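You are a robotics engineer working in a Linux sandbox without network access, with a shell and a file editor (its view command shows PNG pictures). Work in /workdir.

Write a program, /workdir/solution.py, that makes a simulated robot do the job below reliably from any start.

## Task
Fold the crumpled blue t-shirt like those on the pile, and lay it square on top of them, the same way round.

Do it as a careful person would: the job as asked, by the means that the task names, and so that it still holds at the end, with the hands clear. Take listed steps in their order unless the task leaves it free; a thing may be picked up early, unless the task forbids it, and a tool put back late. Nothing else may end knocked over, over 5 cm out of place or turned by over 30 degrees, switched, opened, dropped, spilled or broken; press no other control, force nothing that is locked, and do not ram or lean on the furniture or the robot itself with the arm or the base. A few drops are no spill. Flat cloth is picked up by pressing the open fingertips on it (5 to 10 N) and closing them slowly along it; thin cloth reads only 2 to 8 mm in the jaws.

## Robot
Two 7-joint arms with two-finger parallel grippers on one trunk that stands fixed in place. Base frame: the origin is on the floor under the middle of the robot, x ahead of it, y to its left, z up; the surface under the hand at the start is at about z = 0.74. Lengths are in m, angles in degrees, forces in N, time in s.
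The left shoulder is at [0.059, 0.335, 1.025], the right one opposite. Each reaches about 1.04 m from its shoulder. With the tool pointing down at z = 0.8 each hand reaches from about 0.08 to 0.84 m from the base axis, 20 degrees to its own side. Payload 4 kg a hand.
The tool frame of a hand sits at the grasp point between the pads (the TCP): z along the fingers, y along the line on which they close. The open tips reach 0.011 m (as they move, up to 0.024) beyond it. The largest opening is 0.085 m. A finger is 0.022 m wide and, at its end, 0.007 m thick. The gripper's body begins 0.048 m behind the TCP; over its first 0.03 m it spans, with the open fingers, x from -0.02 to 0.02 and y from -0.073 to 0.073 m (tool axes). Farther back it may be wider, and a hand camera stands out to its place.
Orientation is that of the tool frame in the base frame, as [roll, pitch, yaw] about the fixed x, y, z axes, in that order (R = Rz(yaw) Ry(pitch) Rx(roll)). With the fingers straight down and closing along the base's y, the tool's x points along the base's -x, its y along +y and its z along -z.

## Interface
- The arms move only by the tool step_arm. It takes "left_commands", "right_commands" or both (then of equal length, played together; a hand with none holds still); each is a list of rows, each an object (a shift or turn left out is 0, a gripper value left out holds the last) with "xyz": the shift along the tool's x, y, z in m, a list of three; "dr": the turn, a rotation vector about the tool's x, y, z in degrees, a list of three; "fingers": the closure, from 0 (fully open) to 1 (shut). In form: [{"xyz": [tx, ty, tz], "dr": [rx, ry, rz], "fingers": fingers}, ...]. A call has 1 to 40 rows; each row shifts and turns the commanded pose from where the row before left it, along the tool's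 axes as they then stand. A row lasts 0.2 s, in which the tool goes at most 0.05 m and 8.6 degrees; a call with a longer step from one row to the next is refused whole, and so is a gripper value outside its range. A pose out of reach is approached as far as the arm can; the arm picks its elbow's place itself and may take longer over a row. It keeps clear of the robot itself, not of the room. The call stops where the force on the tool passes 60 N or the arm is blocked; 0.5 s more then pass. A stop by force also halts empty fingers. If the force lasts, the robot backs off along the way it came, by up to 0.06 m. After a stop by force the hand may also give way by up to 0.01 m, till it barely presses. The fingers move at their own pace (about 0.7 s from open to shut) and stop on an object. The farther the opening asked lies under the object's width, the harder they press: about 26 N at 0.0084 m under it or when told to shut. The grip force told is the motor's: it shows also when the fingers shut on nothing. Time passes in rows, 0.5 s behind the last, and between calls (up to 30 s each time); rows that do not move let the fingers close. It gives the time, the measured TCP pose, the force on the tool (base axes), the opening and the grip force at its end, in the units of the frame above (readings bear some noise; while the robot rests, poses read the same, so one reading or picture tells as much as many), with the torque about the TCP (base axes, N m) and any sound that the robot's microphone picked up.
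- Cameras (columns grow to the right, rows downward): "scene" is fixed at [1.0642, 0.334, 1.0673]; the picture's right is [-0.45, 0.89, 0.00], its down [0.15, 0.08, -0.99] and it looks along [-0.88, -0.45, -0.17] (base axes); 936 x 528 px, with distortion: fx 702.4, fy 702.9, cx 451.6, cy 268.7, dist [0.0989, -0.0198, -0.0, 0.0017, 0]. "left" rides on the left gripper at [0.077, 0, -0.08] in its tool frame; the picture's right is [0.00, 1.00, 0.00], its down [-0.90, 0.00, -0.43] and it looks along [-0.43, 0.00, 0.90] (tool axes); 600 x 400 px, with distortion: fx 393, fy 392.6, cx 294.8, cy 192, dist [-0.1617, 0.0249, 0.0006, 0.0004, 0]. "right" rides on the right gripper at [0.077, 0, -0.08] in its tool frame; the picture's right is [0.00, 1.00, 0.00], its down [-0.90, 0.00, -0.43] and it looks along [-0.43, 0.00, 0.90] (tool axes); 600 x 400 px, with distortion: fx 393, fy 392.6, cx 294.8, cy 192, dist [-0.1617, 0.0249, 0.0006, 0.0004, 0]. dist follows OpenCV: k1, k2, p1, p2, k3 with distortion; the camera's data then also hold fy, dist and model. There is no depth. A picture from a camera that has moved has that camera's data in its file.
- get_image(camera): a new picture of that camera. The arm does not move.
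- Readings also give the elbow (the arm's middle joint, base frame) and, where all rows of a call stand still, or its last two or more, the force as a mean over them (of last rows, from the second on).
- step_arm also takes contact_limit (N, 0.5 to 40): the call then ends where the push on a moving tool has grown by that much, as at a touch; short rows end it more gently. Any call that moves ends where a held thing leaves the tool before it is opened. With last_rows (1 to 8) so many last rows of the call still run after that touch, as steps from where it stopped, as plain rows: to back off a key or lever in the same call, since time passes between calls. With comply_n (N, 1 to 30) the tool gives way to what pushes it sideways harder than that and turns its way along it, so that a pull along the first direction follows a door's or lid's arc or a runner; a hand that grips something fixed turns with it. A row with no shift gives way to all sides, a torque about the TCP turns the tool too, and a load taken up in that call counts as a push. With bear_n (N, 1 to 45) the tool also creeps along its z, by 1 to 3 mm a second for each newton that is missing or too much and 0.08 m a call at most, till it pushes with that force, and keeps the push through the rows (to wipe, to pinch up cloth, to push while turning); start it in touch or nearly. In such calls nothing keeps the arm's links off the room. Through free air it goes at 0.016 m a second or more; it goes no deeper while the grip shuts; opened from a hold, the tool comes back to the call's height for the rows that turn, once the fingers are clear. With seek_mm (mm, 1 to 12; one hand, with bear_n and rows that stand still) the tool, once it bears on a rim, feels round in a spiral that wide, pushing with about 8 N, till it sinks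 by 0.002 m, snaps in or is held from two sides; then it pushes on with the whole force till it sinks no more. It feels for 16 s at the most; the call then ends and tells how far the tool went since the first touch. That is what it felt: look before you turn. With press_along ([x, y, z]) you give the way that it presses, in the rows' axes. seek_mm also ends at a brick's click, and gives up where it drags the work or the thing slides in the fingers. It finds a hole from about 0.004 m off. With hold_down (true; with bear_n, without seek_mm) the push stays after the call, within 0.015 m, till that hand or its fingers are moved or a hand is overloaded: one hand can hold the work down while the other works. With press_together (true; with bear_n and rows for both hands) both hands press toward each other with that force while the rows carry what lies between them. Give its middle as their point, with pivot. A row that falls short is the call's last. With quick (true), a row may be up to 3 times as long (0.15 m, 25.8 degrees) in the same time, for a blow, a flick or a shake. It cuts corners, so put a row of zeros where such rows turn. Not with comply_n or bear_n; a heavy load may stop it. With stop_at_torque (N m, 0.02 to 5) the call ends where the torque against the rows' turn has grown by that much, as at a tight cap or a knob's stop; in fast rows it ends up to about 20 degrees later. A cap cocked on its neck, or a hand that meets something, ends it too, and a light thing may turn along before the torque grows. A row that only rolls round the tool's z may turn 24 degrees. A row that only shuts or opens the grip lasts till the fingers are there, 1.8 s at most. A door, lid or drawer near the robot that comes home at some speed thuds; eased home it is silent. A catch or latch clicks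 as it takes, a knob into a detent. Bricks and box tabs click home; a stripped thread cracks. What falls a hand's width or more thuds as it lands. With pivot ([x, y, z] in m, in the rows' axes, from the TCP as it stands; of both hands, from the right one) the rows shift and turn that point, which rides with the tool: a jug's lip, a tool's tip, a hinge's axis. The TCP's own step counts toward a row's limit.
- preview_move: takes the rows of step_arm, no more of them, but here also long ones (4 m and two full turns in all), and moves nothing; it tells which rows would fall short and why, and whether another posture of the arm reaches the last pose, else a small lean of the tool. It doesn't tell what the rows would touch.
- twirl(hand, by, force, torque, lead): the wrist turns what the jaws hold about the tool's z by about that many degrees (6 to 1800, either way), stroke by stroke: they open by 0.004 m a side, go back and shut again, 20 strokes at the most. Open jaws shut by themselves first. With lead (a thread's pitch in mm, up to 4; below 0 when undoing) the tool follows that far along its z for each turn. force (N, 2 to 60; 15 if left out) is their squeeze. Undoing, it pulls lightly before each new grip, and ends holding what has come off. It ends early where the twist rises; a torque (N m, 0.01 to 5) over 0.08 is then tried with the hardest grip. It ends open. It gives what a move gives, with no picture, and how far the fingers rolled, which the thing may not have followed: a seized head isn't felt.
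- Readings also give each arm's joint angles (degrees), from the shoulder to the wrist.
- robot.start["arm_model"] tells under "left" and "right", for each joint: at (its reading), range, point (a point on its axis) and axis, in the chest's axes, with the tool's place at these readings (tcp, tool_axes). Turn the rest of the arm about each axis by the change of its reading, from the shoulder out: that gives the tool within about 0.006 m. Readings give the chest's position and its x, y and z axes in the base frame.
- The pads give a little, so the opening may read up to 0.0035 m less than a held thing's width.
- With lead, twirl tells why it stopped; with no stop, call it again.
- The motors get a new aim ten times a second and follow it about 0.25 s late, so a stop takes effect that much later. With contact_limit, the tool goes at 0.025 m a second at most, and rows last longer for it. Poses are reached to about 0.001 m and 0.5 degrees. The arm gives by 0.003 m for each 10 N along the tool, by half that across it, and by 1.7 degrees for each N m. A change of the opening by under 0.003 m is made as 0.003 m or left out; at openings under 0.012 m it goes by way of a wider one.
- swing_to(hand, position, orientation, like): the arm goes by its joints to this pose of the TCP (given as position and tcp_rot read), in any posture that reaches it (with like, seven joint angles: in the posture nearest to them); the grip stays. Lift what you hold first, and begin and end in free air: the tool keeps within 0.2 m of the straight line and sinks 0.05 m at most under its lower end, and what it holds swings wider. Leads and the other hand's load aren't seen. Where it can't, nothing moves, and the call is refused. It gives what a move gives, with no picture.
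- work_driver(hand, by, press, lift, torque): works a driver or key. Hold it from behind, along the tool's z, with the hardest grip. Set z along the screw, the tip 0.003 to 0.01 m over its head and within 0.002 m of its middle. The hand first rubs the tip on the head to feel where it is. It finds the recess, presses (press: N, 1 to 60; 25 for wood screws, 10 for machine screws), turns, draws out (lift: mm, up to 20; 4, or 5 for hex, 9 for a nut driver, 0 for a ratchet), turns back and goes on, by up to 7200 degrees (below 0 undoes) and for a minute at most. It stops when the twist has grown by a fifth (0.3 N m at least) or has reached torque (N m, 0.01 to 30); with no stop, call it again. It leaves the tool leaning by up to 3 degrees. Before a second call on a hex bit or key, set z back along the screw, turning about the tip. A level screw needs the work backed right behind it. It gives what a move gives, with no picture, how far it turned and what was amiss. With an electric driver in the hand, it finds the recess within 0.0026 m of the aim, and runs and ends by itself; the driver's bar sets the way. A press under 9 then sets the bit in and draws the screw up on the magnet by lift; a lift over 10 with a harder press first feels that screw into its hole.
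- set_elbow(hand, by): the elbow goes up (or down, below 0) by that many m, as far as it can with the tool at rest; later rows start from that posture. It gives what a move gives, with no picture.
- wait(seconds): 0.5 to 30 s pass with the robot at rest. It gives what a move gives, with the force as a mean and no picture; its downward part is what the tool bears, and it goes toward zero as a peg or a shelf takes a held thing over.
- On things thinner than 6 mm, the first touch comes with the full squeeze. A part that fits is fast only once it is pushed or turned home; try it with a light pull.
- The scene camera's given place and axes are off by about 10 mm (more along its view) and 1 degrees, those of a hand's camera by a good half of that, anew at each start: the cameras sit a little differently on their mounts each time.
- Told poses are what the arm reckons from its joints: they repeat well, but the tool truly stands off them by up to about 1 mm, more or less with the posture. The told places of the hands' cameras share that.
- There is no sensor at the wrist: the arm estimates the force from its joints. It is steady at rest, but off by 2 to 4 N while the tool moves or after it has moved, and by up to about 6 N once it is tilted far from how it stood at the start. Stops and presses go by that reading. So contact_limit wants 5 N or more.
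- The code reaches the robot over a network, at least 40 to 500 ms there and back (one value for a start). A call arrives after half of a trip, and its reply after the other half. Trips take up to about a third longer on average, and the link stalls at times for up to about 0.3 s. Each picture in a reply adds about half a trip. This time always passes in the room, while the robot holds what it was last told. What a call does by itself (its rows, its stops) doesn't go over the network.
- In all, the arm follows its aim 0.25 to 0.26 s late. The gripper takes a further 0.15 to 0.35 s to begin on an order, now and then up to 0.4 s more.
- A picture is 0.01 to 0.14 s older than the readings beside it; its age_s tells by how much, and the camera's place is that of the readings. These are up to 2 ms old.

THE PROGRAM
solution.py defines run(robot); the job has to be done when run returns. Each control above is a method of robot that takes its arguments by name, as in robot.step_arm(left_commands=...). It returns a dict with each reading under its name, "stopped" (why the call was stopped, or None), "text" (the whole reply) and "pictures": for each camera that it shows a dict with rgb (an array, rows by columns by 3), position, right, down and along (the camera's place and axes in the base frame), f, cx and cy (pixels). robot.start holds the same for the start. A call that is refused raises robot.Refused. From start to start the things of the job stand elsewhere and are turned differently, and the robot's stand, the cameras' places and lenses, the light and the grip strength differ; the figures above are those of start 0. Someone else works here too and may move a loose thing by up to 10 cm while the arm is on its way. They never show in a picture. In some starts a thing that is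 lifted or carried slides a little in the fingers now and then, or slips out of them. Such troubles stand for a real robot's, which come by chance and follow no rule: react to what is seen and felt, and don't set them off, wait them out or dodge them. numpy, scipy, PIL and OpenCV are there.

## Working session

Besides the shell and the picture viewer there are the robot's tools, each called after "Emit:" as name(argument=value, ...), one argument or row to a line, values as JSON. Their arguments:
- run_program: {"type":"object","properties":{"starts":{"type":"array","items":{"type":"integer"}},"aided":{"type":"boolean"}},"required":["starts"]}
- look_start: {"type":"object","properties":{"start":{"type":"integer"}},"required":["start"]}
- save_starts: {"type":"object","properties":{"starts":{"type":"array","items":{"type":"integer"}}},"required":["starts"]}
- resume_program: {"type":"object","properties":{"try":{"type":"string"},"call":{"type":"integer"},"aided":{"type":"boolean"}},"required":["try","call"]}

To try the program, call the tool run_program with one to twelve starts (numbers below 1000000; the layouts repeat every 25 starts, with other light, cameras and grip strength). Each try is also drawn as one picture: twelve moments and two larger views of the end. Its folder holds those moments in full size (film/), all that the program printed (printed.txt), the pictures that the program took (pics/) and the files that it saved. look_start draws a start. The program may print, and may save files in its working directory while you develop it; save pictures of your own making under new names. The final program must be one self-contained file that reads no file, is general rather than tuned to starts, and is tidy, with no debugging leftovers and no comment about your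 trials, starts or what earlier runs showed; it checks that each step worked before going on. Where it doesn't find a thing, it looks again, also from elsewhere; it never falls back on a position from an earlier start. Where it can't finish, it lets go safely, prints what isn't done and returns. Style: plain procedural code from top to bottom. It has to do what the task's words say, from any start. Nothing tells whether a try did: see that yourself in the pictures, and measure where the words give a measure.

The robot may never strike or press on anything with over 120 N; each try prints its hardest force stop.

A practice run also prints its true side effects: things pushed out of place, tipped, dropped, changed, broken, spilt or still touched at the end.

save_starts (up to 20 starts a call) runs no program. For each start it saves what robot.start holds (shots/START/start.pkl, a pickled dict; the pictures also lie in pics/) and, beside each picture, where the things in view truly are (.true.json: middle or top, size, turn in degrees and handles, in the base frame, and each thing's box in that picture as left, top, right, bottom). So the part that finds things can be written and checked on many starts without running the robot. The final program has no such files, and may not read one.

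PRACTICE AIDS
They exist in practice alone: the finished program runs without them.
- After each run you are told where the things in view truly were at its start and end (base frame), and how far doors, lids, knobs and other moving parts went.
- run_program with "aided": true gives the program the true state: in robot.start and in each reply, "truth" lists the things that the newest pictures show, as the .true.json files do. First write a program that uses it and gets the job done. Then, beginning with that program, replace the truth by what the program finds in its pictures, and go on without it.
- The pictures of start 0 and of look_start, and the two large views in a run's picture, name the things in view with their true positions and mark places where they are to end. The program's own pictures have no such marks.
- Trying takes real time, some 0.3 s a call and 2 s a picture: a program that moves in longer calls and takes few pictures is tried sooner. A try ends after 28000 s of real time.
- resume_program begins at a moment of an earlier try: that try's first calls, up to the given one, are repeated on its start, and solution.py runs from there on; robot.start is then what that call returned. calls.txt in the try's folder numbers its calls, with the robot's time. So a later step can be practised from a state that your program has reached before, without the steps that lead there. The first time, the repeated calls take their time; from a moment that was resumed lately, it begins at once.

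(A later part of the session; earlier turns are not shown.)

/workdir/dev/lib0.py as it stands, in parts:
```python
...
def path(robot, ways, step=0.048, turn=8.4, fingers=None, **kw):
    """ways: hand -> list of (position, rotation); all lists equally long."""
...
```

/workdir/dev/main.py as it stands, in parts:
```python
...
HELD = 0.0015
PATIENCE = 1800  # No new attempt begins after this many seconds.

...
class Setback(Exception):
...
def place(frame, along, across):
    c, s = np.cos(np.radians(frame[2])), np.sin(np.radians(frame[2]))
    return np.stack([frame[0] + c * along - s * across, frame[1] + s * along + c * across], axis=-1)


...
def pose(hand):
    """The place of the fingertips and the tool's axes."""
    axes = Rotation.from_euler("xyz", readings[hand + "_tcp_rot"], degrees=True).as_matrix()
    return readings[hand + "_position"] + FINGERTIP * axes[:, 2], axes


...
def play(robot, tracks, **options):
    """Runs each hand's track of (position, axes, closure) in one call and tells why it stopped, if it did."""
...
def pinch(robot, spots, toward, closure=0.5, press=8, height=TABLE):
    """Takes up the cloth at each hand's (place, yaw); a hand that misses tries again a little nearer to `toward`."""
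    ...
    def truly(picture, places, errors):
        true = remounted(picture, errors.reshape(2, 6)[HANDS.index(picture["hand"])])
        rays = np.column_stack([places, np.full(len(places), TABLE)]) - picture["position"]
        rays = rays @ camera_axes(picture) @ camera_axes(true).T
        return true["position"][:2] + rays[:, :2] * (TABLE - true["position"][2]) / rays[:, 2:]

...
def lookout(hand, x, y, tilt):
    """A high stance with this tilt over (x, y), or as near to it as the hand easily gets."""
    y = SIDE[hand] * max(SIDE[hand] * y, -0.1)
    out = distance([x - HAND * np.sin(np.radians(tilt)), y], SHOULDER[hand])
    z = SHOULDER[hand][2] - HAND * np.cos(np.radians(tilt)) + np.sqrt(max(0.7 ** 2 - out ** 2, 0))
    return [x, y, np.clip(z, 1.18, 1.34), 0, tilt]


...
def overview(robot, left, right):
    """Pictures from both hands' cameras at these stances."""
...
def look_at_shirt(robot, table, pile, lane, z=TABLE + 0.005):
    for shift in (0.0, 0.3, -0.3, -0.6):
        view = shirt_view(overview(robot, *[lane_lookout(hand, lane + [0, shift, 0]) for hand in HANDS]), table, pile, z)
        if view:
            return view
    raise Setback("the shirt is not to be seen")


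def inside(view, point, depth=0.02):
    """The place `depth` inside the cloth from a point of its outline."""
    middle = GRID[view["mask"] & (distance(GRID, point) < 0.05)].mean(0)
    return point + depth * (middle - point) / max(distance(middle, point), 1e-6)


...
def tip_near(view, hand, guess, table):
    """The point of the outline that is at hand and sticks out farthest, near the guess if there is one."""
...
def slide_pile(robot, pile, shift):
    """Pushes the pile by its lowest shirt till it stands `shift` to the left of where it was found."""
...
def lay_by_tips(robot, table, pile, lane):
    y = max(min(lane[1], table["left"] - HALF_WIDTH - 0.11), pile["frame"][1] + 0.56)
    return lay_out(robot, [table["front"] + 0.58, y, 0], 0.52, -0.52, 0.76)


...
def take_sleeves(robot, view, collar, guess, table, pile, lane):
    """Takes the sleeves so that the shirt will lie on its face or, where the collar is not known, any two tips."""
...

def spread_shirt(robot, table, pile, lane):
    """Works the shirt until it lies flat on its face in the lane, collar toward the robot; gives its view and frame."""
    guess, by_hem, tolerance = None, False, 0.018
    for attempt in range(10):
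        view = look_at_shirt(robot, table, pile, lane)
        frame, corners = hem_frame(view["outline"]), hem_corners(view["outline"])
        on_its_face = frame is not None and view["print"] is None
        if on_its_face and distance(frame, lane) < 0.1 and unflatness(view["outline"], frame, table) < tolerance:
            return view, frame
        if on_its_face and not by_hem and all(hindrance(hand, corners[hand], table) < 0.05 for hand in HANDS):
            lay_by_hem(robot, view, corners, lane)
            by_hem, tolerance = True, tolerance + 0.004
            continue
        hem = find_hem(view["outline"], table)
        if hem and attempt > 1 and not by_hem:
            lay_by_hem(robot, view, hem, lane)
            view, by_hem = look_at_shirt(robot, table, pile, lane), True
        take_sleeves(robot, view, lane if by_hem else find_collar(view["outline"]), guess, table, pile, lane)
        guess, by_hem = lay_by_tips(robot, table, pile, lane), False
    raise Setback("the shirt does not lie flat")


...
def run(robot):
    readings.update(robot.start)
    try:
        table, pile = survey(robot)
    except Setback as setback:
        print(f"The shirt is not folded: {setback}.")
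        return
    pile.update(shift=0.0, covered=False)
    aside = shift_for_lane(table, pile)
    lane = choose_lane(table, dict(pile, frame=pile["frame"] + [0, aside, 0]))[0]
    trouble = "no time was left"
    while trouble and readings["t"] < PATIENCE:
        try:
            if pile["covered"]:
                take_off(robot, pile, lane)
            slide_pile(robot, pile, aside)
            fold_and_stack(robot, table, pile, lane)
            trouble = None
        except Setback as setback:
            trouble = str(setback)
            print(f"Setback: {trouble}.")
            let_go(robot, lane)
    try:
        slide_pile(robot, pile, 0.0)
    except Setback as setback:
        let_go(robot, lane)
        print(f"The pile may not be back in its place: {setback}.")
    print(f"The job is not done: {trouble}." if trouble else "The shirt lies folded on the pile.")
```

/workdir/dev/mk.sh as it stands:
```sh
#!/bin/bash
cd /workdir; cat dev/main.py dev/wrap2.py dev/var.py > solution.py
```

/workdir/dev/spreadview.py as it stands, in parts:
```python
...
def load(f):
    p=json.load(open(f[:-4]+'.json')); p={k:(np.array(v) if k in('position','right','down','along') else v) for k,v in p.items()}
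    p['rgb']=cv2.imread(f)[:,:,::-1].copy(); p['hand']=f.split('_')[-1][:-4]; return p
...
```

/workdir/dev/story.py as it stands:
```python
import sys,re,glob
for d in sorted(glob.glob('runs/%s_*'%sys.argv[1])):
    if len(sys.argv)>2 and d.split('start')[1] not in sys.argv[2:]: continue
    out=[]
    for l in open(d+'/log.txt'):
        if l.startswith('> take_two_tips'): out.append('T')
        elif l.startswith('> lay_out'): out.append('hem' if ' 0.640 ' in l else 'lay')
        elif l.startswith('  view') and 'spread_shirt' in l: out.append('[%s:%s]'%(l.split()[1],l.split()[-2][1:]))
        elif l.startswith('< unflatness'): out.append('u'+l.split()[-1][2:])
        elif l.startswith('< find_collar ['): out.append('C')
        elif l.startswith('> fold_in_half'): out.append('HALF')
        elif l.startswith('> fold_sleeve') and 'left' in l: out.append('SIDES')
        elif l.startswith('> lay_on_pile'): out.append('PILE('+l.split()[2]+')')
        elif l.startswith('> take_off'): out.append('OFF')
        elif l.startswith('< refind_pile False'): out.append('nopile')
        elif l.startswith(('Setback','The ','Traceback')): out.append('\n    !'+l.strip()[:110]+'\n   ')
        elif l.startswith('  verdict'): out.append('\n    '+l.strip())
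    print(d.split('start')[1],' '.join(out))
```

```bash
cd /workdir; sed -i "s/        elif l.startswith('< find_collar \[')/        elif l.startswith('< find_hem {'): out.append('H')\n        elif l.startswith('< find_collar [')/" dev/story.py; python3 dev/story.py 036; cat > dev/seq.py <<'EOF'
import sys,glob,re,cv2,numpy as np
ims=[]
for n in sys.argv[2:]:
    d='runs/%s_start%s'%(sys.argv[1],n); L=open(d+'/log.txt').read()
    y=float(re.findall(r'choose_lane \(\[[-\d.]+, ([-\d.]+)',L)[-1]); x=float(re.findall(r'choose_lane \(\[([-\d.]+), ',L)[-1])
    row=[]
    for f in sorted(glob.glob(d+'/o_*spread_shirt.png'))[3:]:
        im=cv2.imread(f); c=int((1.25-y)/.002); r1=int((1.2-x+0.08)/.002)
        im=cv2.copyMakeBorder(im,100,100,0,0,cv2.BORDER_CONSTANT)[r1+100-420:r1+100,c-270:c+240]
        im=np.clip(cv2.resize(im,(255,210),interpolation=cv2.INTER_AREA)*1.3,0,255).astype(np.uint8)
        cv2.putText(im,n+' '+f.split('o_')[-1][:3],(3,15),0,0.45,(255,255,255),1); row.append(im)
    while len(row)%7: row.append(np.zeros_like(row[0]))
    ims+=row
cv2.imwrite('dev/m.png',np.vstack([np.hstack(ims[i:i+7]) for i in range(0,len(ims),7)]))
EOF
python3 dev/seq.py 036 3019 3009 3005 3016 3003
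```

```text
3000 [14:.16] T lay [29:.67] C lay [38:.73] hem [47:.91] u008 
    !The first spread at 157.2
    lay [59:.65] H hem [68:.86] lay [77:.83] u101 hem [86:.91] u011 
    !The second spread at 304.9
    
    !Traceback (most recent call last):
   
3003 [17:.16] T lay [32:.71] hem [41:.93] u013 
    !The first spread at 136.1
    lay [50:.63] T lay [68:.66] C T lay [83:.76] hem [92:.91] u015 
    !The second spread at 341.0
    
    !Traceback (most recent call last):
   
3005 [14:.16] T lay [29:.73] hem [38:.9] u014 
    !The first spread at 124.9
    lay [47:.62] T lay [65:.65] H hem [74:.87] T lay [89:.56] C lay [98:.75] hem [107:.9] u017 
    !The second spread at 375.9
    
    !Traceback (most recent call last):
   
3007 [17:.16] T lay [32:.72] hem [41:.93] u010 
    !The first spread at 130.5
    lay [50:.62] H hem [59:.73] lay [68:.82] u071 hem [77:.87] u018 
    !The second spread at 262.9
    
    !Traceback (most recent call last):
   
3009 [17:.16] T lay [35:.73] hem [44:.9] u014 
    !The first spread at 135.9
    lay [53:.61] T lay [71:.66] C T lay [86:.53] hem [95:.81] lay [104:.81] hem [113:.75] u065 lay [122:.71] T lay [137:.46] T lay [155:.35] T lay [170:.53] 
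    !Traceback (most recent call last):
   
3012 [17:.16] T lay [35:.72] hem [44:.92] u012 
    !The first spread at 134.0
    lay [53:.6] H hem [62:.87] lay [71:.81] hem [80:.79] lay [92:.82] hem [101:.91] u013 
    !The second spread at 324.9
    
    !Traceback (most recent call last):
   
3014 [24:.16] T lay [39:.57] C lay [48:.73] hem [57:.92] u008 
    !The first spread at 181.2
    lay [69:.63] H hem [78:.84] lay [87:.81] u116 hem [96:.91] u012 
    !The second spread at 319.1
    
    !Traceback (most recent call last):
   
3015 [14:.16] T lay [29:.74] hem [38:.91] u014 
    !The first spread at 117.3
    lay [47:.62] T lay [65:.64] C T lay [80:.75] hem [89:.92] u015 
    !The second spread at 298.1
    
    !Traceback (most recent call last):
   
3016 [24:.16] T lay [39:.62] C lay [51:.74] hem [60:.9] u016 
    !The first spread at 211.9
    lay [69:.63] H hem [78:.85] lay [87:.82] u109 hem [96:.92] u015 
    !The second spread at 353.2
    
    !Traceback (most recent call last):
   
3019 [14:.16] T lay [29:.71] hem [38:.92] u015 
    !The first spread at 136.3
    lay [47:.62] T lay [65:.65] C T 
    !Setback: stopped in row 5 (left hand): the arm was blocked; the commanded pose is now the measured one.
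    [76:.66] C T 
    !Setback: stopped in row 5 (left hand): the arm was blocked; the commanded pose is now the measured one.
    [87:.66] C T 
    !Setback: stopped in row 6 (left hand): the arm was blocked; the commanded pose is now the measured one.
    [98:.65] C T 
    !Setback: stopped in row 5 (left hand): the held thing left the tool; the commanded pose is now the measured on
    [109:.66] C T 
    !Setback: stopped in row 6 (left hand): the arm was blocked; the commanded pose is now the measured one.
    [120:.66] C T 
    !Setback: stopped in row 4 (left hand): the held thing left the tool; the commanded pose is now the measured on
    [131:.67] C T 
    !Setback: stopped in row 4 (left hand): the held thing left the tool; the commanded pose is now the measured on
    [142:.67] C T 
    !Setback: stopped in row 6 (left hand): the arm was blocked; the commanded pose is now the measured one.
    [153:.67] C T 
    !Setback: stopped in row 5 (left hand): the held thing left the tool; the commanded pose is now the measured on
    [164:.67] 
    !Traceback (most recent call last):
   
3020 [17:.16] T lay [32:.71] hem [41:.92] u012 
    !The first spread at 118.3
    lay [53:.57] H hem [62:.84] lay [71:.82] hem [80:.9] u012 
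    !The second spread at 248.6
    
    !Traceback (most recent call last):
   
3022 [17:.16] T lay [35:.72] hem [44:.91] u013 
    !The first spread at 138.3
    lay [53:.62] T lay [68:.63] C lay [80:.76] hem [89:.91] u009 
    !The second spread at 295.3
    
    !Traceback (most recent call last):
   
```

View /workdir/dev/m.png

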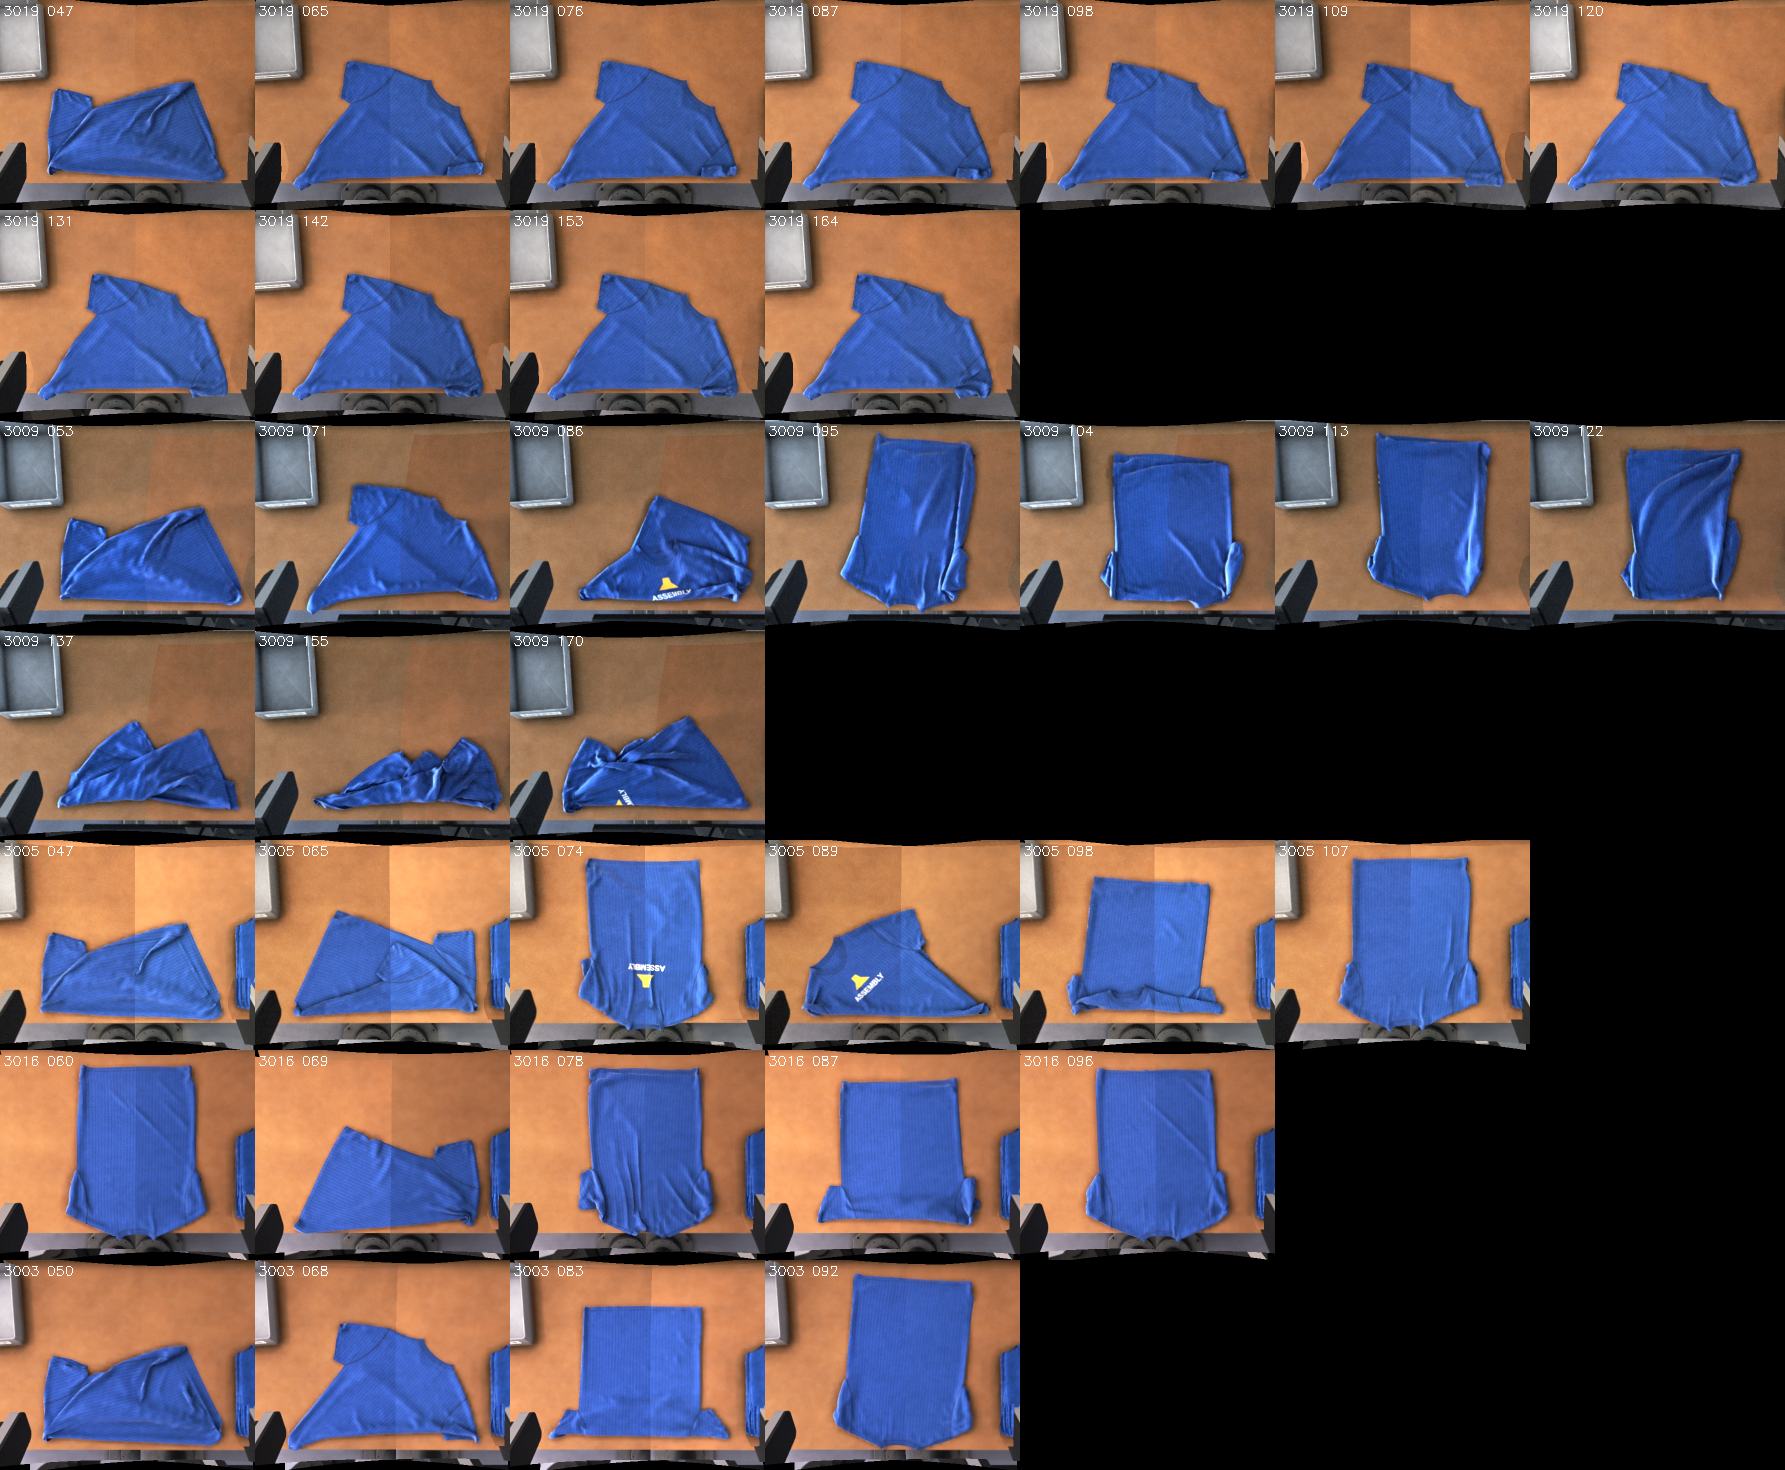

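```bash
cd /workdir; awk '/#65 |call 65/{p=1} p' runs/036_start3019/log.txt | head -42 | cut -c1-330; grep -h -A4 "^> pinch" runs/036_start30{03,15,09,05}/log.txt | grep -A4 "{left: (\[[-0-9., ]*\], -20)}" | grep -v "^--" | cut -c1-170 | grep -A3 ", -0.[23]" | head -40
```

```text
> take_two_tips t=238 call 65
   #66 step_ t=244.6 dt=7.0 real=5 r p[0.421, -0.781, 1.102][0, 0, 0] F[0, 0, 0] w0.0851 q[-45, 41, 21, 31, -14, 108, 57] 
> pinch t=245 call 66 {left: ([0.402, -0.367], -20)} [0.556, -0.017] 0.400
   #67 step_ t=250.2 dt=5.6 real=16 l p[0.403, -0.368, 0.752][-64, 6, -12] F[1, 0, 0] w0.0511 q[58, 73, -21, 33, 22, 62, -7] 
   #68 step_ t=254.4 dt=4.2 real=52 l p[0.408, -0.368, 0.747][-64, 7, -12] F[1, 2, 8] w0.0048 q[58, 73, -20, 32, 23, 62, -7] 
   #69 step_ t=256.4 dt=2.0 real=22 l p[0.4, -0.348, 0.769][-63, 4, -9] F[6, -5, -7] w0.0048 q[58, 71, -19, 32, 19, 68, -6] ['stops so far: 1', 'stopped in row 5 (left hand): the arm was blocked; the commanded pose is now the measured one']
Setback: stopped in row 5 (left hand): the arm was blocked; the commanded pose is now the measured one.
> let_go t=256 call 69
   #70 step_ t=259.8 dt=3.4 real=27 l p[0.397, -0.346, 0.91][-64, 4, -9] F[0, 0, -1] w0.0337 q[61, 69, -19, 11, 18, 91, -1] ['stops so far: 1']
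   #71 step_ t=262.9 dt=3.1 real=3 r p[0.42, -0.782, 1.101][0, 0, 0] F[0, 1, 0] w0.0340 q[-45, 41, 21, 31, -14, 108, 57] ['stops so far: 1']
   #72 swing t=267.2 dt=4.3 real=3 l p[0.45, 0.335, 1.078][0, 0, 0] F[0, 0, 0] w0.0337 q[2, 10, 4, 85, 0, 84, 2] ['stops so far: 1']
   #73 swing t=271.2 dt=4.0 real=3 r p[0.45, -0.335, 1.078][0, 0, 0] F[0, 0, 0] w0.0340 q[3, 10, 5, 84, 0, 84, 1] ['stops so far: 1']
> slide_pile t=271 call 73 0.000
   #74 step_ t=274.5 dt=3.3 real=2 l p[0.541, 0.141, 1.34][0, 34, 0] F[0, 0, 0] w0.0847 q[29, 13, -5, 41, 19, 95, -27] r p[0.539, -0.16, 1.34][0, 34, 0] F[-2, 0, -1] w0.0851 q[26, 11, -4, 44, 17, 94, -24] ['stops so far: 1']
  view 76 spread_shirt [[0.629, 0.089, 0.741], [0.334, 0.361, 0.732], [0.836, 0.135, 0.753], [0.401, -0.368, 0.762]] [0.693, -0.216, 0.742] 0.66 0.774
< hem_frame None
< find_hem None
< find_collar [0.705, -0.23, 136.577]
> take_two_tips t=274 call 76
   #77 step_ t=280.5 dt=6.0 real=5 r p[0.423, -0.777, 1.1][0, 0, 0] F[0, 0, 0] w0.0851 q[-44, 40, 22, 33, -15, 107, 57] ['stops so far: 1']
> pinch t=280 call 77 {left: ([0.398, -0.36], -20)} [0.555, -0.018] 0.400
   #78 step_ t=285.1 dt=4.6 real=7 l p[0.398, -0.36, 0.752][-64, 5, -10] F[0, 1, 0] w0.0511 q[59, 72, -20, 33, 22, 64, -6] ['stops so far: 1']
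   #79 step_ t=288.2 dt=3.1 real=32 l p[0.405, -0.36, 0.746][-64, 6, -11] F[3, 2, 8] w0.0044 q[58, 72, -20, 34, 22, 62, -7] ['stops so far: 1']
   #80 step_ t=290.2 dt=2.0 real=22 l p[0.396, -0.339, 0.762][-64, 3, -7] F[4, -6, -7] w0.0044 q[58, 72, -19, 31, 19, 70, -5] ['stops so far: 2', 'stopped in row 5 (left hand): the arm was blocked; the commanded pose is now the measured one']
Setback: stopped in row 5 (left hand): the arm was blocked; the commanded pose is now the measured one.
> let_go t=290 call 80
   #81 step_ t=294.2 dt=4.0 real=40 l p[0.392, -0.337, 0.905][-64, 3, -7] F[0, 0, 0] w0.0344 q[61, 69, -18, 10, 17, 93, -1] ['stops so far: 2']
   #82 step_ t=296.9 dt=2.7 real=7 r p[0.423, -0.777, 1.1][0, 0, 0] F[0, 0, -1] w0.0340 q[-44, 40, 22, 34, -15, 106, 57] ['stops so far: 2']
   #83 swing t=302.2 dt=5.3 real=5 l p[0.45, 0.335, 1.078][0, 0, 0] F[0, 0, 0] w0.0340 q[2, 10, 3, 84, 0, 84, 1] ['stops so far: 2']
   #84 swing t=306.2 dt=4.0 real=3 r p[0.45, -0.335, 1.078][0, 0, 0] F[0, 0, 0] w0.0340 q[3, 10, 5, 84, -1, 84, 2] ['stops so far: 2']
> slide_pile t=306 call 84 0.000
   #85 step_ t=309.0 dt=2.8 real=3 l p[0.54, 0.14, 1.34][0, 34, 0] F[1, 0, 0] w0.0851 q[28, 12, -6, 42, 20, 95, -27] r p[0.539, -0.159, 1.34][0, 34, 0] F[-1, 0, 0] w0.0851 q[26, 10, -5, 45, 17, 93, -25] ['stops so far: 2']
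  view 87 spread_shirt [[0.629, 0.089, 0.741], [0.334, 0.361, 0.732], [0.835, 0.135, 0.754], [0.389, -0.373, 0.75]] [0.691, -0.217, 0.742] 0.66 0.767
< hem_frame None
< find_hem None
< find_collar [0.706, -0.229, 137.626]
> take_two_tips t=309 call 87
   #88 step_ t=315.7 dt=6.7 real=5 r p[0.42, -0.776, 1.103][0, 0, 0] F[-1, 1, 0] w0.0851 q[-44, 40, 22, 34, -14, 106, 57] ['stops so far: 2']
> pinch t=316 call 88 {left: ([0.391, -0.358], -20)} [0.554, -0.019] 0.400
   #89 step_ t=320.3 dt=4.6 real=6 l p[0.392, -0.359, 0.752][-64, 5, -10] F[0, 0, 1] w0.0511 q[59, 72, -21, 34, 22, 64, -7] ['stops so far: 2']
   #90 step_ t=324.3 dt=4.0 real=40 l p[0.398, -0.358, 0.746][-64, 6, -10] F[2, 4, 7] w0.0041 q[58, 73, -21, 34, 23, 63, -7] ['stops so far: 2']
   #91 step_ t=326.2 dt=1.9 real=25 l p[0.393, -0.342, 0.782][-64, 4, -8] F[6, -6, -6] w0.0037 q[58, 69, -19, 33, 19, 69, -6] ['stops so far: 3', 'stopped in row 6 (left hand): the arm was blocked; the commanded pose is now the measured one']
> pinch t=36 call 15 {left: ([0.447, -0.394], -20)} [0.57, -0.303] 0.400
   #16 step_ t=40.0 dt=4.2 real=6 l p[0.447, -0.395, 0.755][-62, 10, -19] F[0, -1, 0] w0.0513 q[56, 73, -21, 33, 25, 53, -8] 
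   #17 step_ t=42.9 dt=2.9 real=28 l p[0.451, -0.395, 0.749][-62, 10, -19] F[1, 0, 7] w0.0035 q[56, 74, -21, 33, 25, 53, -8] 
   #18 step_ t=49.9 dt=7.0 real=87 l p[0.549, 0.258, 1.122][-20, 20, 0] F[0, -1, 0] w0.0035 q[-2, 10, -16, 81, 7, 69, 5] 
   #19 step_ t=54.0 dt=4.1 real=41 r p[0.599, -0.254, 1.18][0, 30, 0] F[0, -2, 0] w0.0851 q[13, 9, 2, 75, 5, 65, -12] 
> pinch t=152 call 48 {left: ([0.399, -0.407], -20)} [0.538, -0.055] 0.400
   #49 step_ t=156.7 dt=4.5 real=7 l p[0.398, -0.405, 0.751][-65, 8, -17] F[0, -1, 0] w0.0513 q[56, 75, -36, 34, 41, 58, -13] 
   #50 step_ t=163.5 dt=6.8 real=62 l p[0.405, -0.404, 0.747][-65, 8, -17] F[4, 2, 7] w0.0053 q[56, 76, -36, 33, 41, 57, -13] 
--
   #52 step_ t=174.0 dt=3.4 real=27 r p[0.599, -0.251, 1.18][0, 30, 0] F[1, -3, 0] w0.0847 q[-1, 10, -17, 74, 10, 66, -16] 
> pinch t=216 call 66 {left: ([0.404, -0.421], -20)} [0.563, -0.07] 0.400
   #67 step_ t=220.7 dt=4.5 real=8 l p[0.401, -0.421, 0.754][-66, 9, -20] F[0, -1, 0] w0.0513 q[60, 73, -20, 35, 24, 51, -8] 
   #68 step_ t=223.7 dt=3.0 real=31 l p[0.405, -0.42, 0.748][-65, 9, -20] F[1, 0, 8] w0.0035 q[60, 73, -20, 35, 24, 51, -8] 
--
   #70 step_ t=235.0 dt=3.4 real=36 r p[0.599, -0.251, 1.18][0, 30, 0] F[0, -3, -1] w0.0851 q[14, 9, 3, 75, 5, 65, -12] 
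> pinch t=44 call 18 {left: ([0.317, 0.01], -20)} [0.472, 0.032] 0.400
   #19 step_ t=48.3 dt=4.5 real=12 l p[0.318, 0.012, 0.749][-20, 0, 0] F[0, 0, 0] w0.0513 q[48, 38, -3, 113, 4, 28, -35] 
   #20 step_ t=52.1 dt=3.8 real=49 l p[0.319, 0.013, 0.746][-20, 0, 0] F[0, 0, 7] w0.0044 q[48, 38, -3, 113, 4, 28, -35] 
--
> pinch t=39 call 15 {left: ([0.476, -0.22], -20)} [0.605, -0.136] 0.400
   #16 step_ t=42.7 dt=3.9 real=5 l p[0.477, -0.223, 0.751][-20, 0, 0] F[1, 0, 1] w0.0513 q[48, 69, -14, 38, 14, 72, -38] 
   #17 step_ t=49.6 dt=6.9 real=70 l p[0.48, -0.221, 0.746][-20, 0, 0] F[1, 2, 7] w0.0039 q[48, 70, -14, 38, 14, 72, -38] 
   #18 step_ t=57.3 dt=7.7 real=90 l p[0.55, 0.287, 1.125][-20, 20, 0] F[0, 0, 0] w0.0039 q[-1, 9, -10, 81, 4, 70, 11] 
   #19 step_ t=60.4 dt=3.1 real=33 r p[0.6, -0.218, 1.179][0, 30, 0] F[0, -1, 0] w0.0852 q[14, 10, -1, 74, 9, 66, -18] 
> pinch t=162 call 48 {left: ([0.393, -0.33], -20)} [0.534, 0.02] 0.400
   #49 step_ t=166.8 dt=4.5 real=7 l p[0.393, -0.327, 0.748][-63, 3, -6] F[-1, 0, 0] w0.0513 q[53, 75, -42, 33, 43, 73, -13] 
   #50 step_ t=170.3 dt=3.5 real=36 l p[0.399, -0.327, 0.745][-63, 4, -6] F[4, 2, 6] w0.0045 q[53, 76, -42, 32, 43, 72, -13] 
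   #51 step_ t=178.2 dt=7.9 real=87 l p[0.554, 0.287, 1.12][-20, 19, 0] F[-1, 0, 0] w0.0039 q[-30, 15, -48, 80, 16, 71, 2] 
   #52 step_ t=182.3 dt=4.1 real=36 r p[0.6, -0.222, 1.18][0, 30, 0] F[-1, -1, 0] w0.0849 q[2, 11, -17, 74, 13, 66, -21] 
> pinch t=261 call 75 {left: ([0.421, -0.227], -20)} [0.67, -0.0] 0.400
   #76 step_ t=264.8 dt=4.0 real=6 l p[0.422, -0.228, 0.75][-20, 0, 0] F[0, 0, 3] w0.0507 q[53, 64, -10, 50, 10, 66, -42] 
   #77 step_ t=268.5 dt=3.7 real=36 l p[0.424, -0.225, 0.744][-20, 0, 0] F[0, 4, 7] w0.0036 q[53, 64, -10, 50, 10, 65, -42] 
   #78 step_ t=276.5 dt=8.0 real=83 l p[0.551, 0.287, 1.126][-20, 19, 0] F[0, 0, 0] w0.0033 q[3, 9, -3, 80, 2, 70, 13] 
   #79 step_ t=280.2 dt=3.7 real=38 r p[0.6, -0.223, 1.179][0, 30, 0] F[0, -1, -1] w0.0852 q[21, 10, 7, 74, 6, 66, -16] 
```

```bash
cd /workdir; grep -E "stopped" runs/036_start3019/log.txt | grep step_ | cut -c1-140; grep -l "arm was blocked" runs/0[23]*/log.txt; awk '/#56 |call 5[0-9]/{p=1} p' runs/036_start3019/log.txt | head -22 | cut -c1-260; ls runs/036_start3019/film
```

```text
   #24 step_ t=88.2 dt=6.7 real=74 l p[0.93, 0.344, 1.29][0, 63, -1] F[0, -2, -1] w0.0033 q[-4, 41, -10, 31, 7, 44, -1] r p[0.929, -0.364, 1
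   #33 step_ t=122.1 dt=2.5 real=21 l p[0.32, 0.219, 1.41][0, 32, -15] F[0, -4, 0] w0.0033 q[-12, -14, -10, 52, -18, 108, -9] r p[0.321, -0.
   #42 step_ t=158.6 dt=3.1 real=35 l p[0.93, 0.35, 1.287][-1, 63, 0] F[0, -3, 0] w0.0022 q[-8, 42, -23, 30, 21, 45, -4] r p[0.932, -0.37, 1
   #69 step_ t=256.4 dt=2.0 real=22 l p[0.4, -0.348, 0.769][-63, 4, -9] F[6, -5, -7] w0.0048 q[58, 71, -19, 32, 19, 68, -6] ['stops so far: 
   #80 step_ t=290.2 dt=2.0 real=22 l p[0.396, -0.339, 0.762][-64, 3, -7] F[4, -6, -7] w0.0044 q[58, 72, -19, 31, 19, 70, -5] ['stops so far
   #91 step_ t=326.2 dt=1.9 real=25 l p[0.393, -0.342, 0.782][-64, 4, -8] F[6, -6, -6] w0.0037 q[58, 69, -19, 33, 19, 69, -6] ['stops so far
   #102 step_ t=366.2 dt=2.4 real=23 l p[0.388, -0.361, 0.943][-65, 8, -17] F[0, 1, 0] w0.0000 q[58, 57, -21, 35, 20, 71, -6] ['stops so far
   #113 step_ t=399.5 dt=2.0 real=19 l p[0.38, -0.347, 0.788][-65, 4, -8] F[8, -4, -6] w0.0030 q[60, 69, -19, 34, 20, 69, -6] ['stops so far
   #124 step_ t=436.9 dt=1.8 real=13 l p[0.384, -0.364, 0.899][-65, 7, -14] F[0, 0, 0] w0.0000 q[59, 61, -21, 32, 20, 72, -6] ['stops so far
   #135 step_ t=474.2 dt=1.8 real=12 l p[0.368, -0.361, 0.9][-66, 6, -13] F[0, 0, 0] w0.0000 q[60, 60, -21, 34, 20, 73, -6] ['stops so far: 
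   #146 step_ t=510.9 dt=2.2 real=11 l p[0.372, -0.346, 0.821][-66, 4, -8] F[7, -5, -5] w0.0030 q[60, 66, -20, 34, 20, 72, -6] ['stops so fa
   #157 step_ t=550.1 dt=1.9 real=12 l p[0.369, -0.362, 0.922][-66, 6, -14] F[0, 1, 0] w0.0000 q[60, 59, -21, 33, 20, 74, -6] ['stops so far
runs/030_start1015/log.txt
runs/036_start3019/log.txt
> pinch t=196 call 53 {right: ([0.708, -0.177], 10)} [0.55, 0.28] 0.400
   #54 step_ t=199.8 dt=4.0 real=34 r p[0.711, -0.177, 0.751][10, 1, 0] F[0, 0, 1] w0.0511 q[7, 65, -15, 49, 14, 66, -10] 
   #55 step_ t=203.5 dt=3.7 real=37 r p[0.711, -0.171, 0.744][10, 0, 1] F[-1, 5, 8] w0.0033 q[8, 65, -15, 49, 14, 66, -10] 
> lay_out t=204 call 55 0.520 -0.520 0.760
   #56 step_ t=208.5 dt=5.0 real=63 l p[0.93, 0.225, 1.289][0, 64, -8] F[2, 0, -1] w0.0044 q[-3, 44, -39, 31, 41, 45, -20] r p[0.931, -0.243, 1.283][0, 63, 6] F[-1, 0, -1] w0.0033 q[2, 41, -12, 32, 13, 43, -10] 
   #57 step_ t=215.2 dt=6.7 real=67 l p[0.93, 0.368, 1.291][0, 63, 2] F[1, -1, 0] w0.0044 q[-13, 44, -41, 30, 41, 47, -10] r p[0.929, -0.389, 1.289][0, 64, -4] F[-1, 3, -1] w0.0033 q[-8, 41, -13, 32, 12, 43, 0] 
   #58 step_ t=220.1 dt=4.9 real=63 l p[0.412, 0.361, 0.758][1, 0, 0] F[2, -3, 0] w0.0044 q[-30, 38, -35, 123, 45, 31, -40] r p[0.409, -0.379, 0.76][0, 0, 0] F[0, 2, 0] w0.0033 q[-17, 33, -12, 123, 16, 24, -8] 
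   #59 step_ t=222.5 dt=2.4 real=26 l p[0.411, 0.361, 0.817][0, 0, 0] F[0, 0, 0] w0.0344 q[-37, 32, -44, 120, 35, 41, -30] r p[0.41, -0.378, 0.82][0, 0, 0] F[0, 0, 0] w0.0344 q[-21, 25, -17, 120, 12, 35, -4] 
< lay_out [0.409, -0.379]
   #60 step_ t=227.1 dt=4.6 real=9 l p[0.541, 0.14, 1.34][0, 34, 0] F[0, 1, 0] w0.0851 q[4, 19, -58, 40, 46, 102, -37] r p[0.543, -0.16, 1.338][0, 34, -1] F[-1, 0, 0] w0.0851 q[10, 14, -32, 42, 29, 96, -30] 
   #61 swing t=231.1 dt=4.0 real=4 l p[0.449, 0.335, 1.078][0, 0, 0] F[0, 0, 0] w0.0851 q[2, 10, 4, 84, 0, 84, 1] 
   #62 swing t=234.2 dt=3.1 real=4 r p[0.449, -0.335, 1.078][0, 0, 0] F[0, 0, 0] w0.0851 q[2, 10, 4, 85, 0, 84, 1] 
   #63 step_ t=237.6 dt=3.4 real=3 l p[0.542, 0.142, 1.339][0, 34, 0] F[-1, 0, 0] w0.0851 q[28, 13, -6, 42, 19, 95, -27] r p[0.542, -0.161, 1.34][0, 34, 0] F[-1, 0, 0] w0.0851 q[26, 11, -5, 44, 17, 94, -25] 
  view 65 spread_shirt [[0.629, 0.089, 0.741], [0.334, 0.361, 0.732], [0.836, 0.135, 0.753], [0.41, -0.38, 0.758]] [0.694, -0.215, 0.742] 0.65 0.768
< hem_frame None
< find_hem None
< find_collar [0.707, -0.229, 137.083]
> take_two_tips t=238 call 65
   #66 step_ t=244.6 dt=7.0 real=5 r p[0.421, -0.781, 1.102][0, 0, 0] F[0, 0, 0] w0.0851 q[-45, 41, 21, 31, -14, 108, 57] 
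> pinch t=245 call 66 {left: ([0.402, -0.367], -20)} [0.556, -0.017] 0.400
   #67 step_ t=250.2 dt=5.6 real=16 l p[0.403, -0.368, 0.752][-64, 6, -12] F[1, 0, 0] w0.0511 q[58, 73, -21, 33, 22, 62, -7] 
   #68 step_ t=254.4 dt=4.2 real=52 l p[0.408, -0.368, 0.747][-64, 7, -12] F[1, 2, 8] w0.0048 q[58, 73, -20, 32, 23, 62, -7] 
00_0s.png
01_38s.png
02_63s.png
03_96s.png
04_122s.png
05_166s.png
06_204s.png
07_260s.png
08_324s.png
09_406s.png
10_479s.png
11_567s.png
```

View /workdir/runs/036_start3019/film.png

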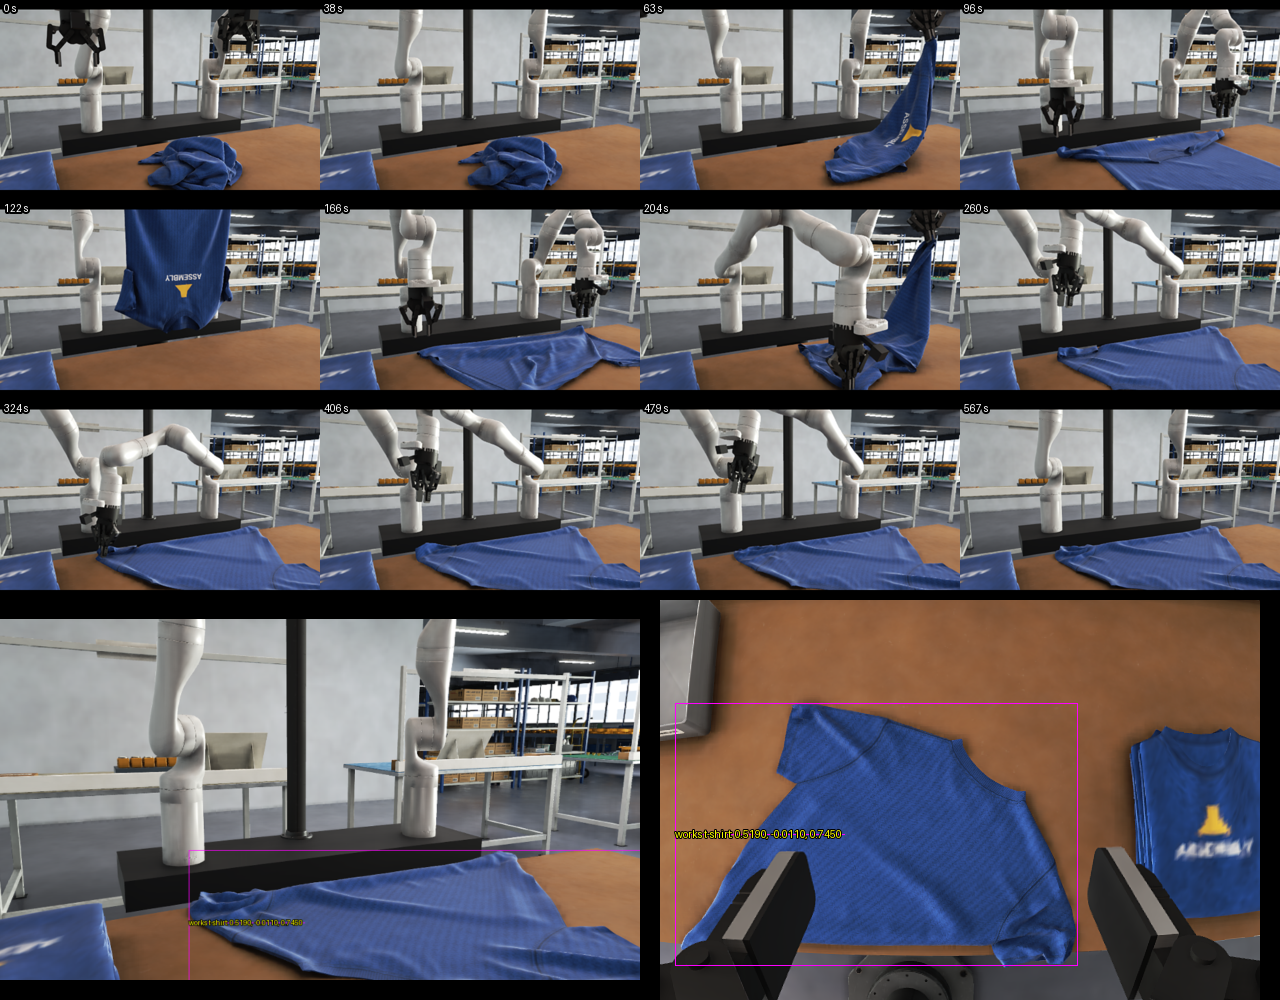

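```bash
cd /workdir; python3 - <<'EOF'
s=open('dev/main.py').read()
s=s.replace('''def spread_shirt(robot''','''def lay_afresh(robot, direction, table, pile, lane):
    """Lays the shirt out by the tip that points in this direction, so that a failed grasp isn't just repeated."""
    view = look_at_shirt(robot, table, pile, lane)
    take_sleeves(robot, view, None, place([*view["middle"], direction], 0.5, 0), table, pile, lane)
    lay_by_tips(robot, table, pile, lane)


def spread_shirt(robot''')
s=s.replace('''    trouble = "no time was left"
''','''    trouble, setbacks = "no time was left", 0
''')
s=s.replace('''            slide_pile(robot, pile, aside)
            fold_and_stack''','''            slide_pile(robot, pile, aside)
            if setbacks > 1:
                lay_afresh(robot, 270 - 90 * setbacks, table, pile, lane)
            fold_and_stack''')
s=s.replace('''            trouble = str(setback)
''','''            trouble, setbacks = str(setback), setbacks + 1
''')
s=s.replace('PATIENCE = 1800','PATIENCE = 1500')
open('dev/main.py','w').write(s)
EOF
tail -36 dev/main.py; cat > dev/var.py <<'EOF'
def _variant(n):
    global PATIENCE
    PATIENCE = 900
EOF
bash dev/mk.sh; timeout 560 python3 dev/mock2.py 19 2>&1 | tail -12 | cut -c1-160; grep -c "" /tmp/mock/x_start19/log.txt; grep -E "Traceback|Error|^The|^Setback|^> take_two|^> take_off" /tmp/mock/x_start19/log.txt | cut -c1-100; cp dev/main.py solution.py; cp dev/main.py dev/main_037.py; md5sum solution.py; awk 'length>124' solution.py | wc -l
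```

```text
    refind_pile(robot, pile)
    fold, length, width = find_fold(look_at_shirt(robot, table, pile, lane, TABLE + 0.015)["outline"], frame, pile)
    lay_on_pile(robot, fold, length, width, pile)
    check_on_pile(robot, pile)


def run(robot):
    readings.update(robot.start)
    try:
        table, pile = survey(robot)
    except Setback as setback:
        print(f"The shirt is not folded: {setback}.")
        return
    pile.update(shift=0.0, covered=False)
    aside = shift_for_lane(table, pile)
    lane = choose_lane(table, dict(pile, frame=pile["frame"] + [0, aside, 0]))[0]
    trouble, setbacks = "no time was left", 0
    while trouble and readings["t"] < PATIENCE:
        try:
            if pile["covered"]:
                take_off(robot, pile, lane)
            slide_pile(robot, pile, aside)
            if setbacks > 1:
                lay_afresh(robot, 270 - 90 * setbacks, table, pile, lane)
            fold_and_stack(robot, table, pile, lane)
            trouble = None
        except Setback as setback:
            trouble, setbacks = str(setback), setbacks + 1
            print(f"Setback: {trouble}.")
            let_go(robot, lane)
    try:
        slide_pile(robot, pile, 0.0)
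    except Setback as setback:
        let_go(robot, lane)
        print(f"The pile may not be back in its place: {setback}.")
    print(f"The job is not done: {trouble}." if trouble else "The shirt lies folded on the pile.")
< choose_lane ([0.32, -0.01, 0.0], 0.057)
< choose_lane ([0.32, -0.14, 0.0], 0.100)
< shift_for_lane 0.000
< choose_lane ([0.32, -0.01, 0.0], 0.057)
< shift_for_reach 0.261
Setback: the shirt does not lie square on the pile.
< shift_for_reach 0.259
Setback: the shirt does not lie square on the pile.
< shift_for_reach 0.259
Setback: the shirt does not lie square on the pile.
< shift_for_reach 0.260
Setback: the shirt does not lie square on the pile.
549
> take_two_tips t=19 call 14
Setback: the shirt does not lie square on the pile.
> take_off t=214 call 105
> take_two_tips t=252 call 123
Setback: the shirt does not lie square on the pile.
> take_off t=447 call 214
> take_two_tips t=485 call 232
Setback: the shirt does not lie square on the pile.
> take_off t=679 call 323
> take_two_tips t=718 call 341
Setback: the shirt does not lie square on the pile.
The job is not done: the shirt does not lie square on the pile.
977f3e79c3ddabf40d99facc39319c2c  solution.py
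1
```

```bash
cd /workdir; cat > dev/t_afresh.py <<'EOF'
import sys,cv2,numpy as np,pickle
sys.path.insert(0,'dev'); import main as M
for n,calls in (('2013',(155,170)),('2015',(131,275,462))):
    D=pickle.load(open('dev/sv_%s.pkl'%n,'rb')); table=D['table']
    for o in D['out']:
        if o['call'] in calls:
            v=o['view']; print(n,o['call'],'front %.2f'%table['front'],[np.round(M.inside(v,M.tip_near(v,'left',M.place([*v['middle'],270-90*k],0.5,0),table)),2).tolist() for k in (2,3,4,5)])
EOF
python3 dev/t_afresh.py; python3 -c "import ast,sys; ast.parse(open('/workdir/solution.py').read()); print('ok')"; cmp solution.py dev/main.py && echo clean
```

```text
2013 155 front 0.30 [[0.37, 0.38], [0.83, 0.15], [0.36, -0.32], [0.36, -0.28]]
2013 170 front 0.30 [[0.36, 0.37], [0.83, -0.13], [0.37, -0.34], [0.35, 0.27]]
2015 131 front 0.35 [[0.62, 0.08], [0.66, -0.02], [0.53, -0.5], [0.46, -0.05]]
2015 275 front 0.35 [[0.4, 0.3], [0.73, 0.06], [0.42, -0.41], [0.39, 0.18]]
2015 462 front 0.35 [[0.61, 0.34], [0.61, 0.29], [0.56, -0.25], [0.46, -0.11]]
ok
clean
```

```bash
cd /workdir; awk 'length>121 {print FILENAME": "FNR": "length": "$0}' dev/main.py | cut -c1-190; grep -n "#" dev/main.py | cut -c1-140
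```

```text
dev/main.py: 191: 124:         if not play(robot, {hand: [(pose(hand)[0] + shift, pose(hand)[1], closure) for shift in shifts] for hand in hands}):
dev/main.py: 312: 124:     contour = max(cv2.findContours(mask.astype(np.uint8), cv2.RETR_EXTERNAL, cv2.CHAIN_APPROX_NONE)[0], key=cv2.contourArea)
dev/main.py: 398: 123:         gaps = [truly(pictures[i], found[:, 0], errors) - truly(pictures[j], found[:, 1], errors) for i, j, found in pairs]
dev/main.py: 453: 125:     return overview(robot, lookout("left", spot[0] - 0.03, spot[1] + 0.3, 28), lookout("right", spot[0] - 0.03, spot[1], 26))
dev/main.py: 500: 123:         pictures += overview(robot, lookout("left", x, max(y + 0.2, 0.1), 33), lookout("right", x, min(y - 0.15, 0.0), 33))
dev/main.py: 892: 124:             pinch(robot, {"right": (place(pile["frame"], along, across), 0)}, pile["frame"][:2], height=pile["top"] + 0.015)
23:PATIENCE = 1500  # No new attempt begins after this many seconds.
25:# The flat shirt, along from the tips of its collar and across from its middle.
42:# Frames
69:# Moving the arms
245:# Pictures as maps of the table
359:# The cameras' mounts, from the grain of the table as seen from several places
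407:# Finding the table, the pile and the shirt
616:# Making room
689:# Spreading the shirt
777:# Folding
838:# Stacking
```

```bash
cd /workdir; python3 - <<'EOF'
s=open('dev/main.py').read()
def rep(a,b):
    global s
    assert s.count(a)==1,a
    s=s.replace(a,b)
rep('''        if not play(robot, {hand: [(pose(hand)[0] + shift, pose(hand)[1], closure) for shift in shifts] for hand in hands}):
''','''        tracks = {hand: [(pose(hand)[0] + shift, pose(hand)[1], closure) for shift in shifts] for hand in hands}
        if not play(robot, tracks):
''')
rep('''    contour = max(cv2.findContours(mask.astype(np.uint8), cv2.RETR_EXTERNAL, cv2.CHAIN_APPROX_NONE)[0], key=cv2.contourArea)
''','''    contours = cv2.findContours(mask.astype(np.uint8), cv2.RETR_EXTERNAL, cv2.CHAIN_APPROX_NONE)[0]
    contour = max(contours, key=cv2.contourArea)
''')
rep('''        gaps = [truly(pictures[i], found[:, 0], errors) - truly(pictures[j], found[:, 1], errors) for i, j, found in pairs]
''','''        gaps = [truly(pictures[i], found[:, 0], errors) - truly(pictures[j], found[:, 1], errors)
                for i, j, found in pairs]
''')
rep('''    return overview(robot, lookout("left", spot[0] - 0.03, spot[1] + 0.3, 28), lookout("right", spot[0] - 0.03, spot[1], 26))
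''','''    x, y = spot[0] - 0.03, spot[1]
    return overview(robot, lookout("left", x, y + 0.3, 28), lookout("right", x, y, 26))
''')
rep('''        pictures += overview(robot, lookout("left", x, max(y + 0.2, 0.1), 33), lookout("right", x, min(y - 0.15, 0.0), 33))
''','''        pictures += overview(robot, lookout("left", x, max(y + 0.2, 0.1), 33),
                             lookout("right", x, min(y - 0.15, 0.0), 33))
''')
rep('''            pinch(robot, {"right": (place(pile["frame"], along, across), 0)}, pile["frame"][:2], height=pile["top"] + 0.015)
''','''            pinch(robot, {"right": (place(pile["frame"], along, across), 0)}, pile["frame"][:2],
                  height=pile["top"] + 0.015)
''')
open('dev/main.py','w').write(s)
EOF
bash dev/mk.sh; timeout 560 python3 dev/mock2.py 14 2>&1 | tail -3 | cut -c1-160; grep -E "Traceback|Error|^The|^Setback" /tmp/mock/x_start14/log.txt | cut -c1-100; cp dev/main.py solution.py; cp dev/main.py dev/main_037.py; md5sum solution.py dev/main.py; grep -c "dev wrapper" solution.py
```

```text
Setback: the shirt does not lie square on the pile.
< shift_for_reach 0.000
Setback: the shirt does not lie square on the pile.
Setback: the shirt does not lie square on the pile.
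Setback: the shirt does not lie square on the pile.
Setback: the shirt does not lie square on the pile.
Setback: the shirt does not lie square on the pile.
Setback: the shirt does not lie square on the pile.
The job is not done: the shirt does not lie square on the pile.
638b01cbfa6e202d978de4a89201c65f  solution.py
638b01cbfa6e202d978de4a89201c65f  dev/main.py
0
```

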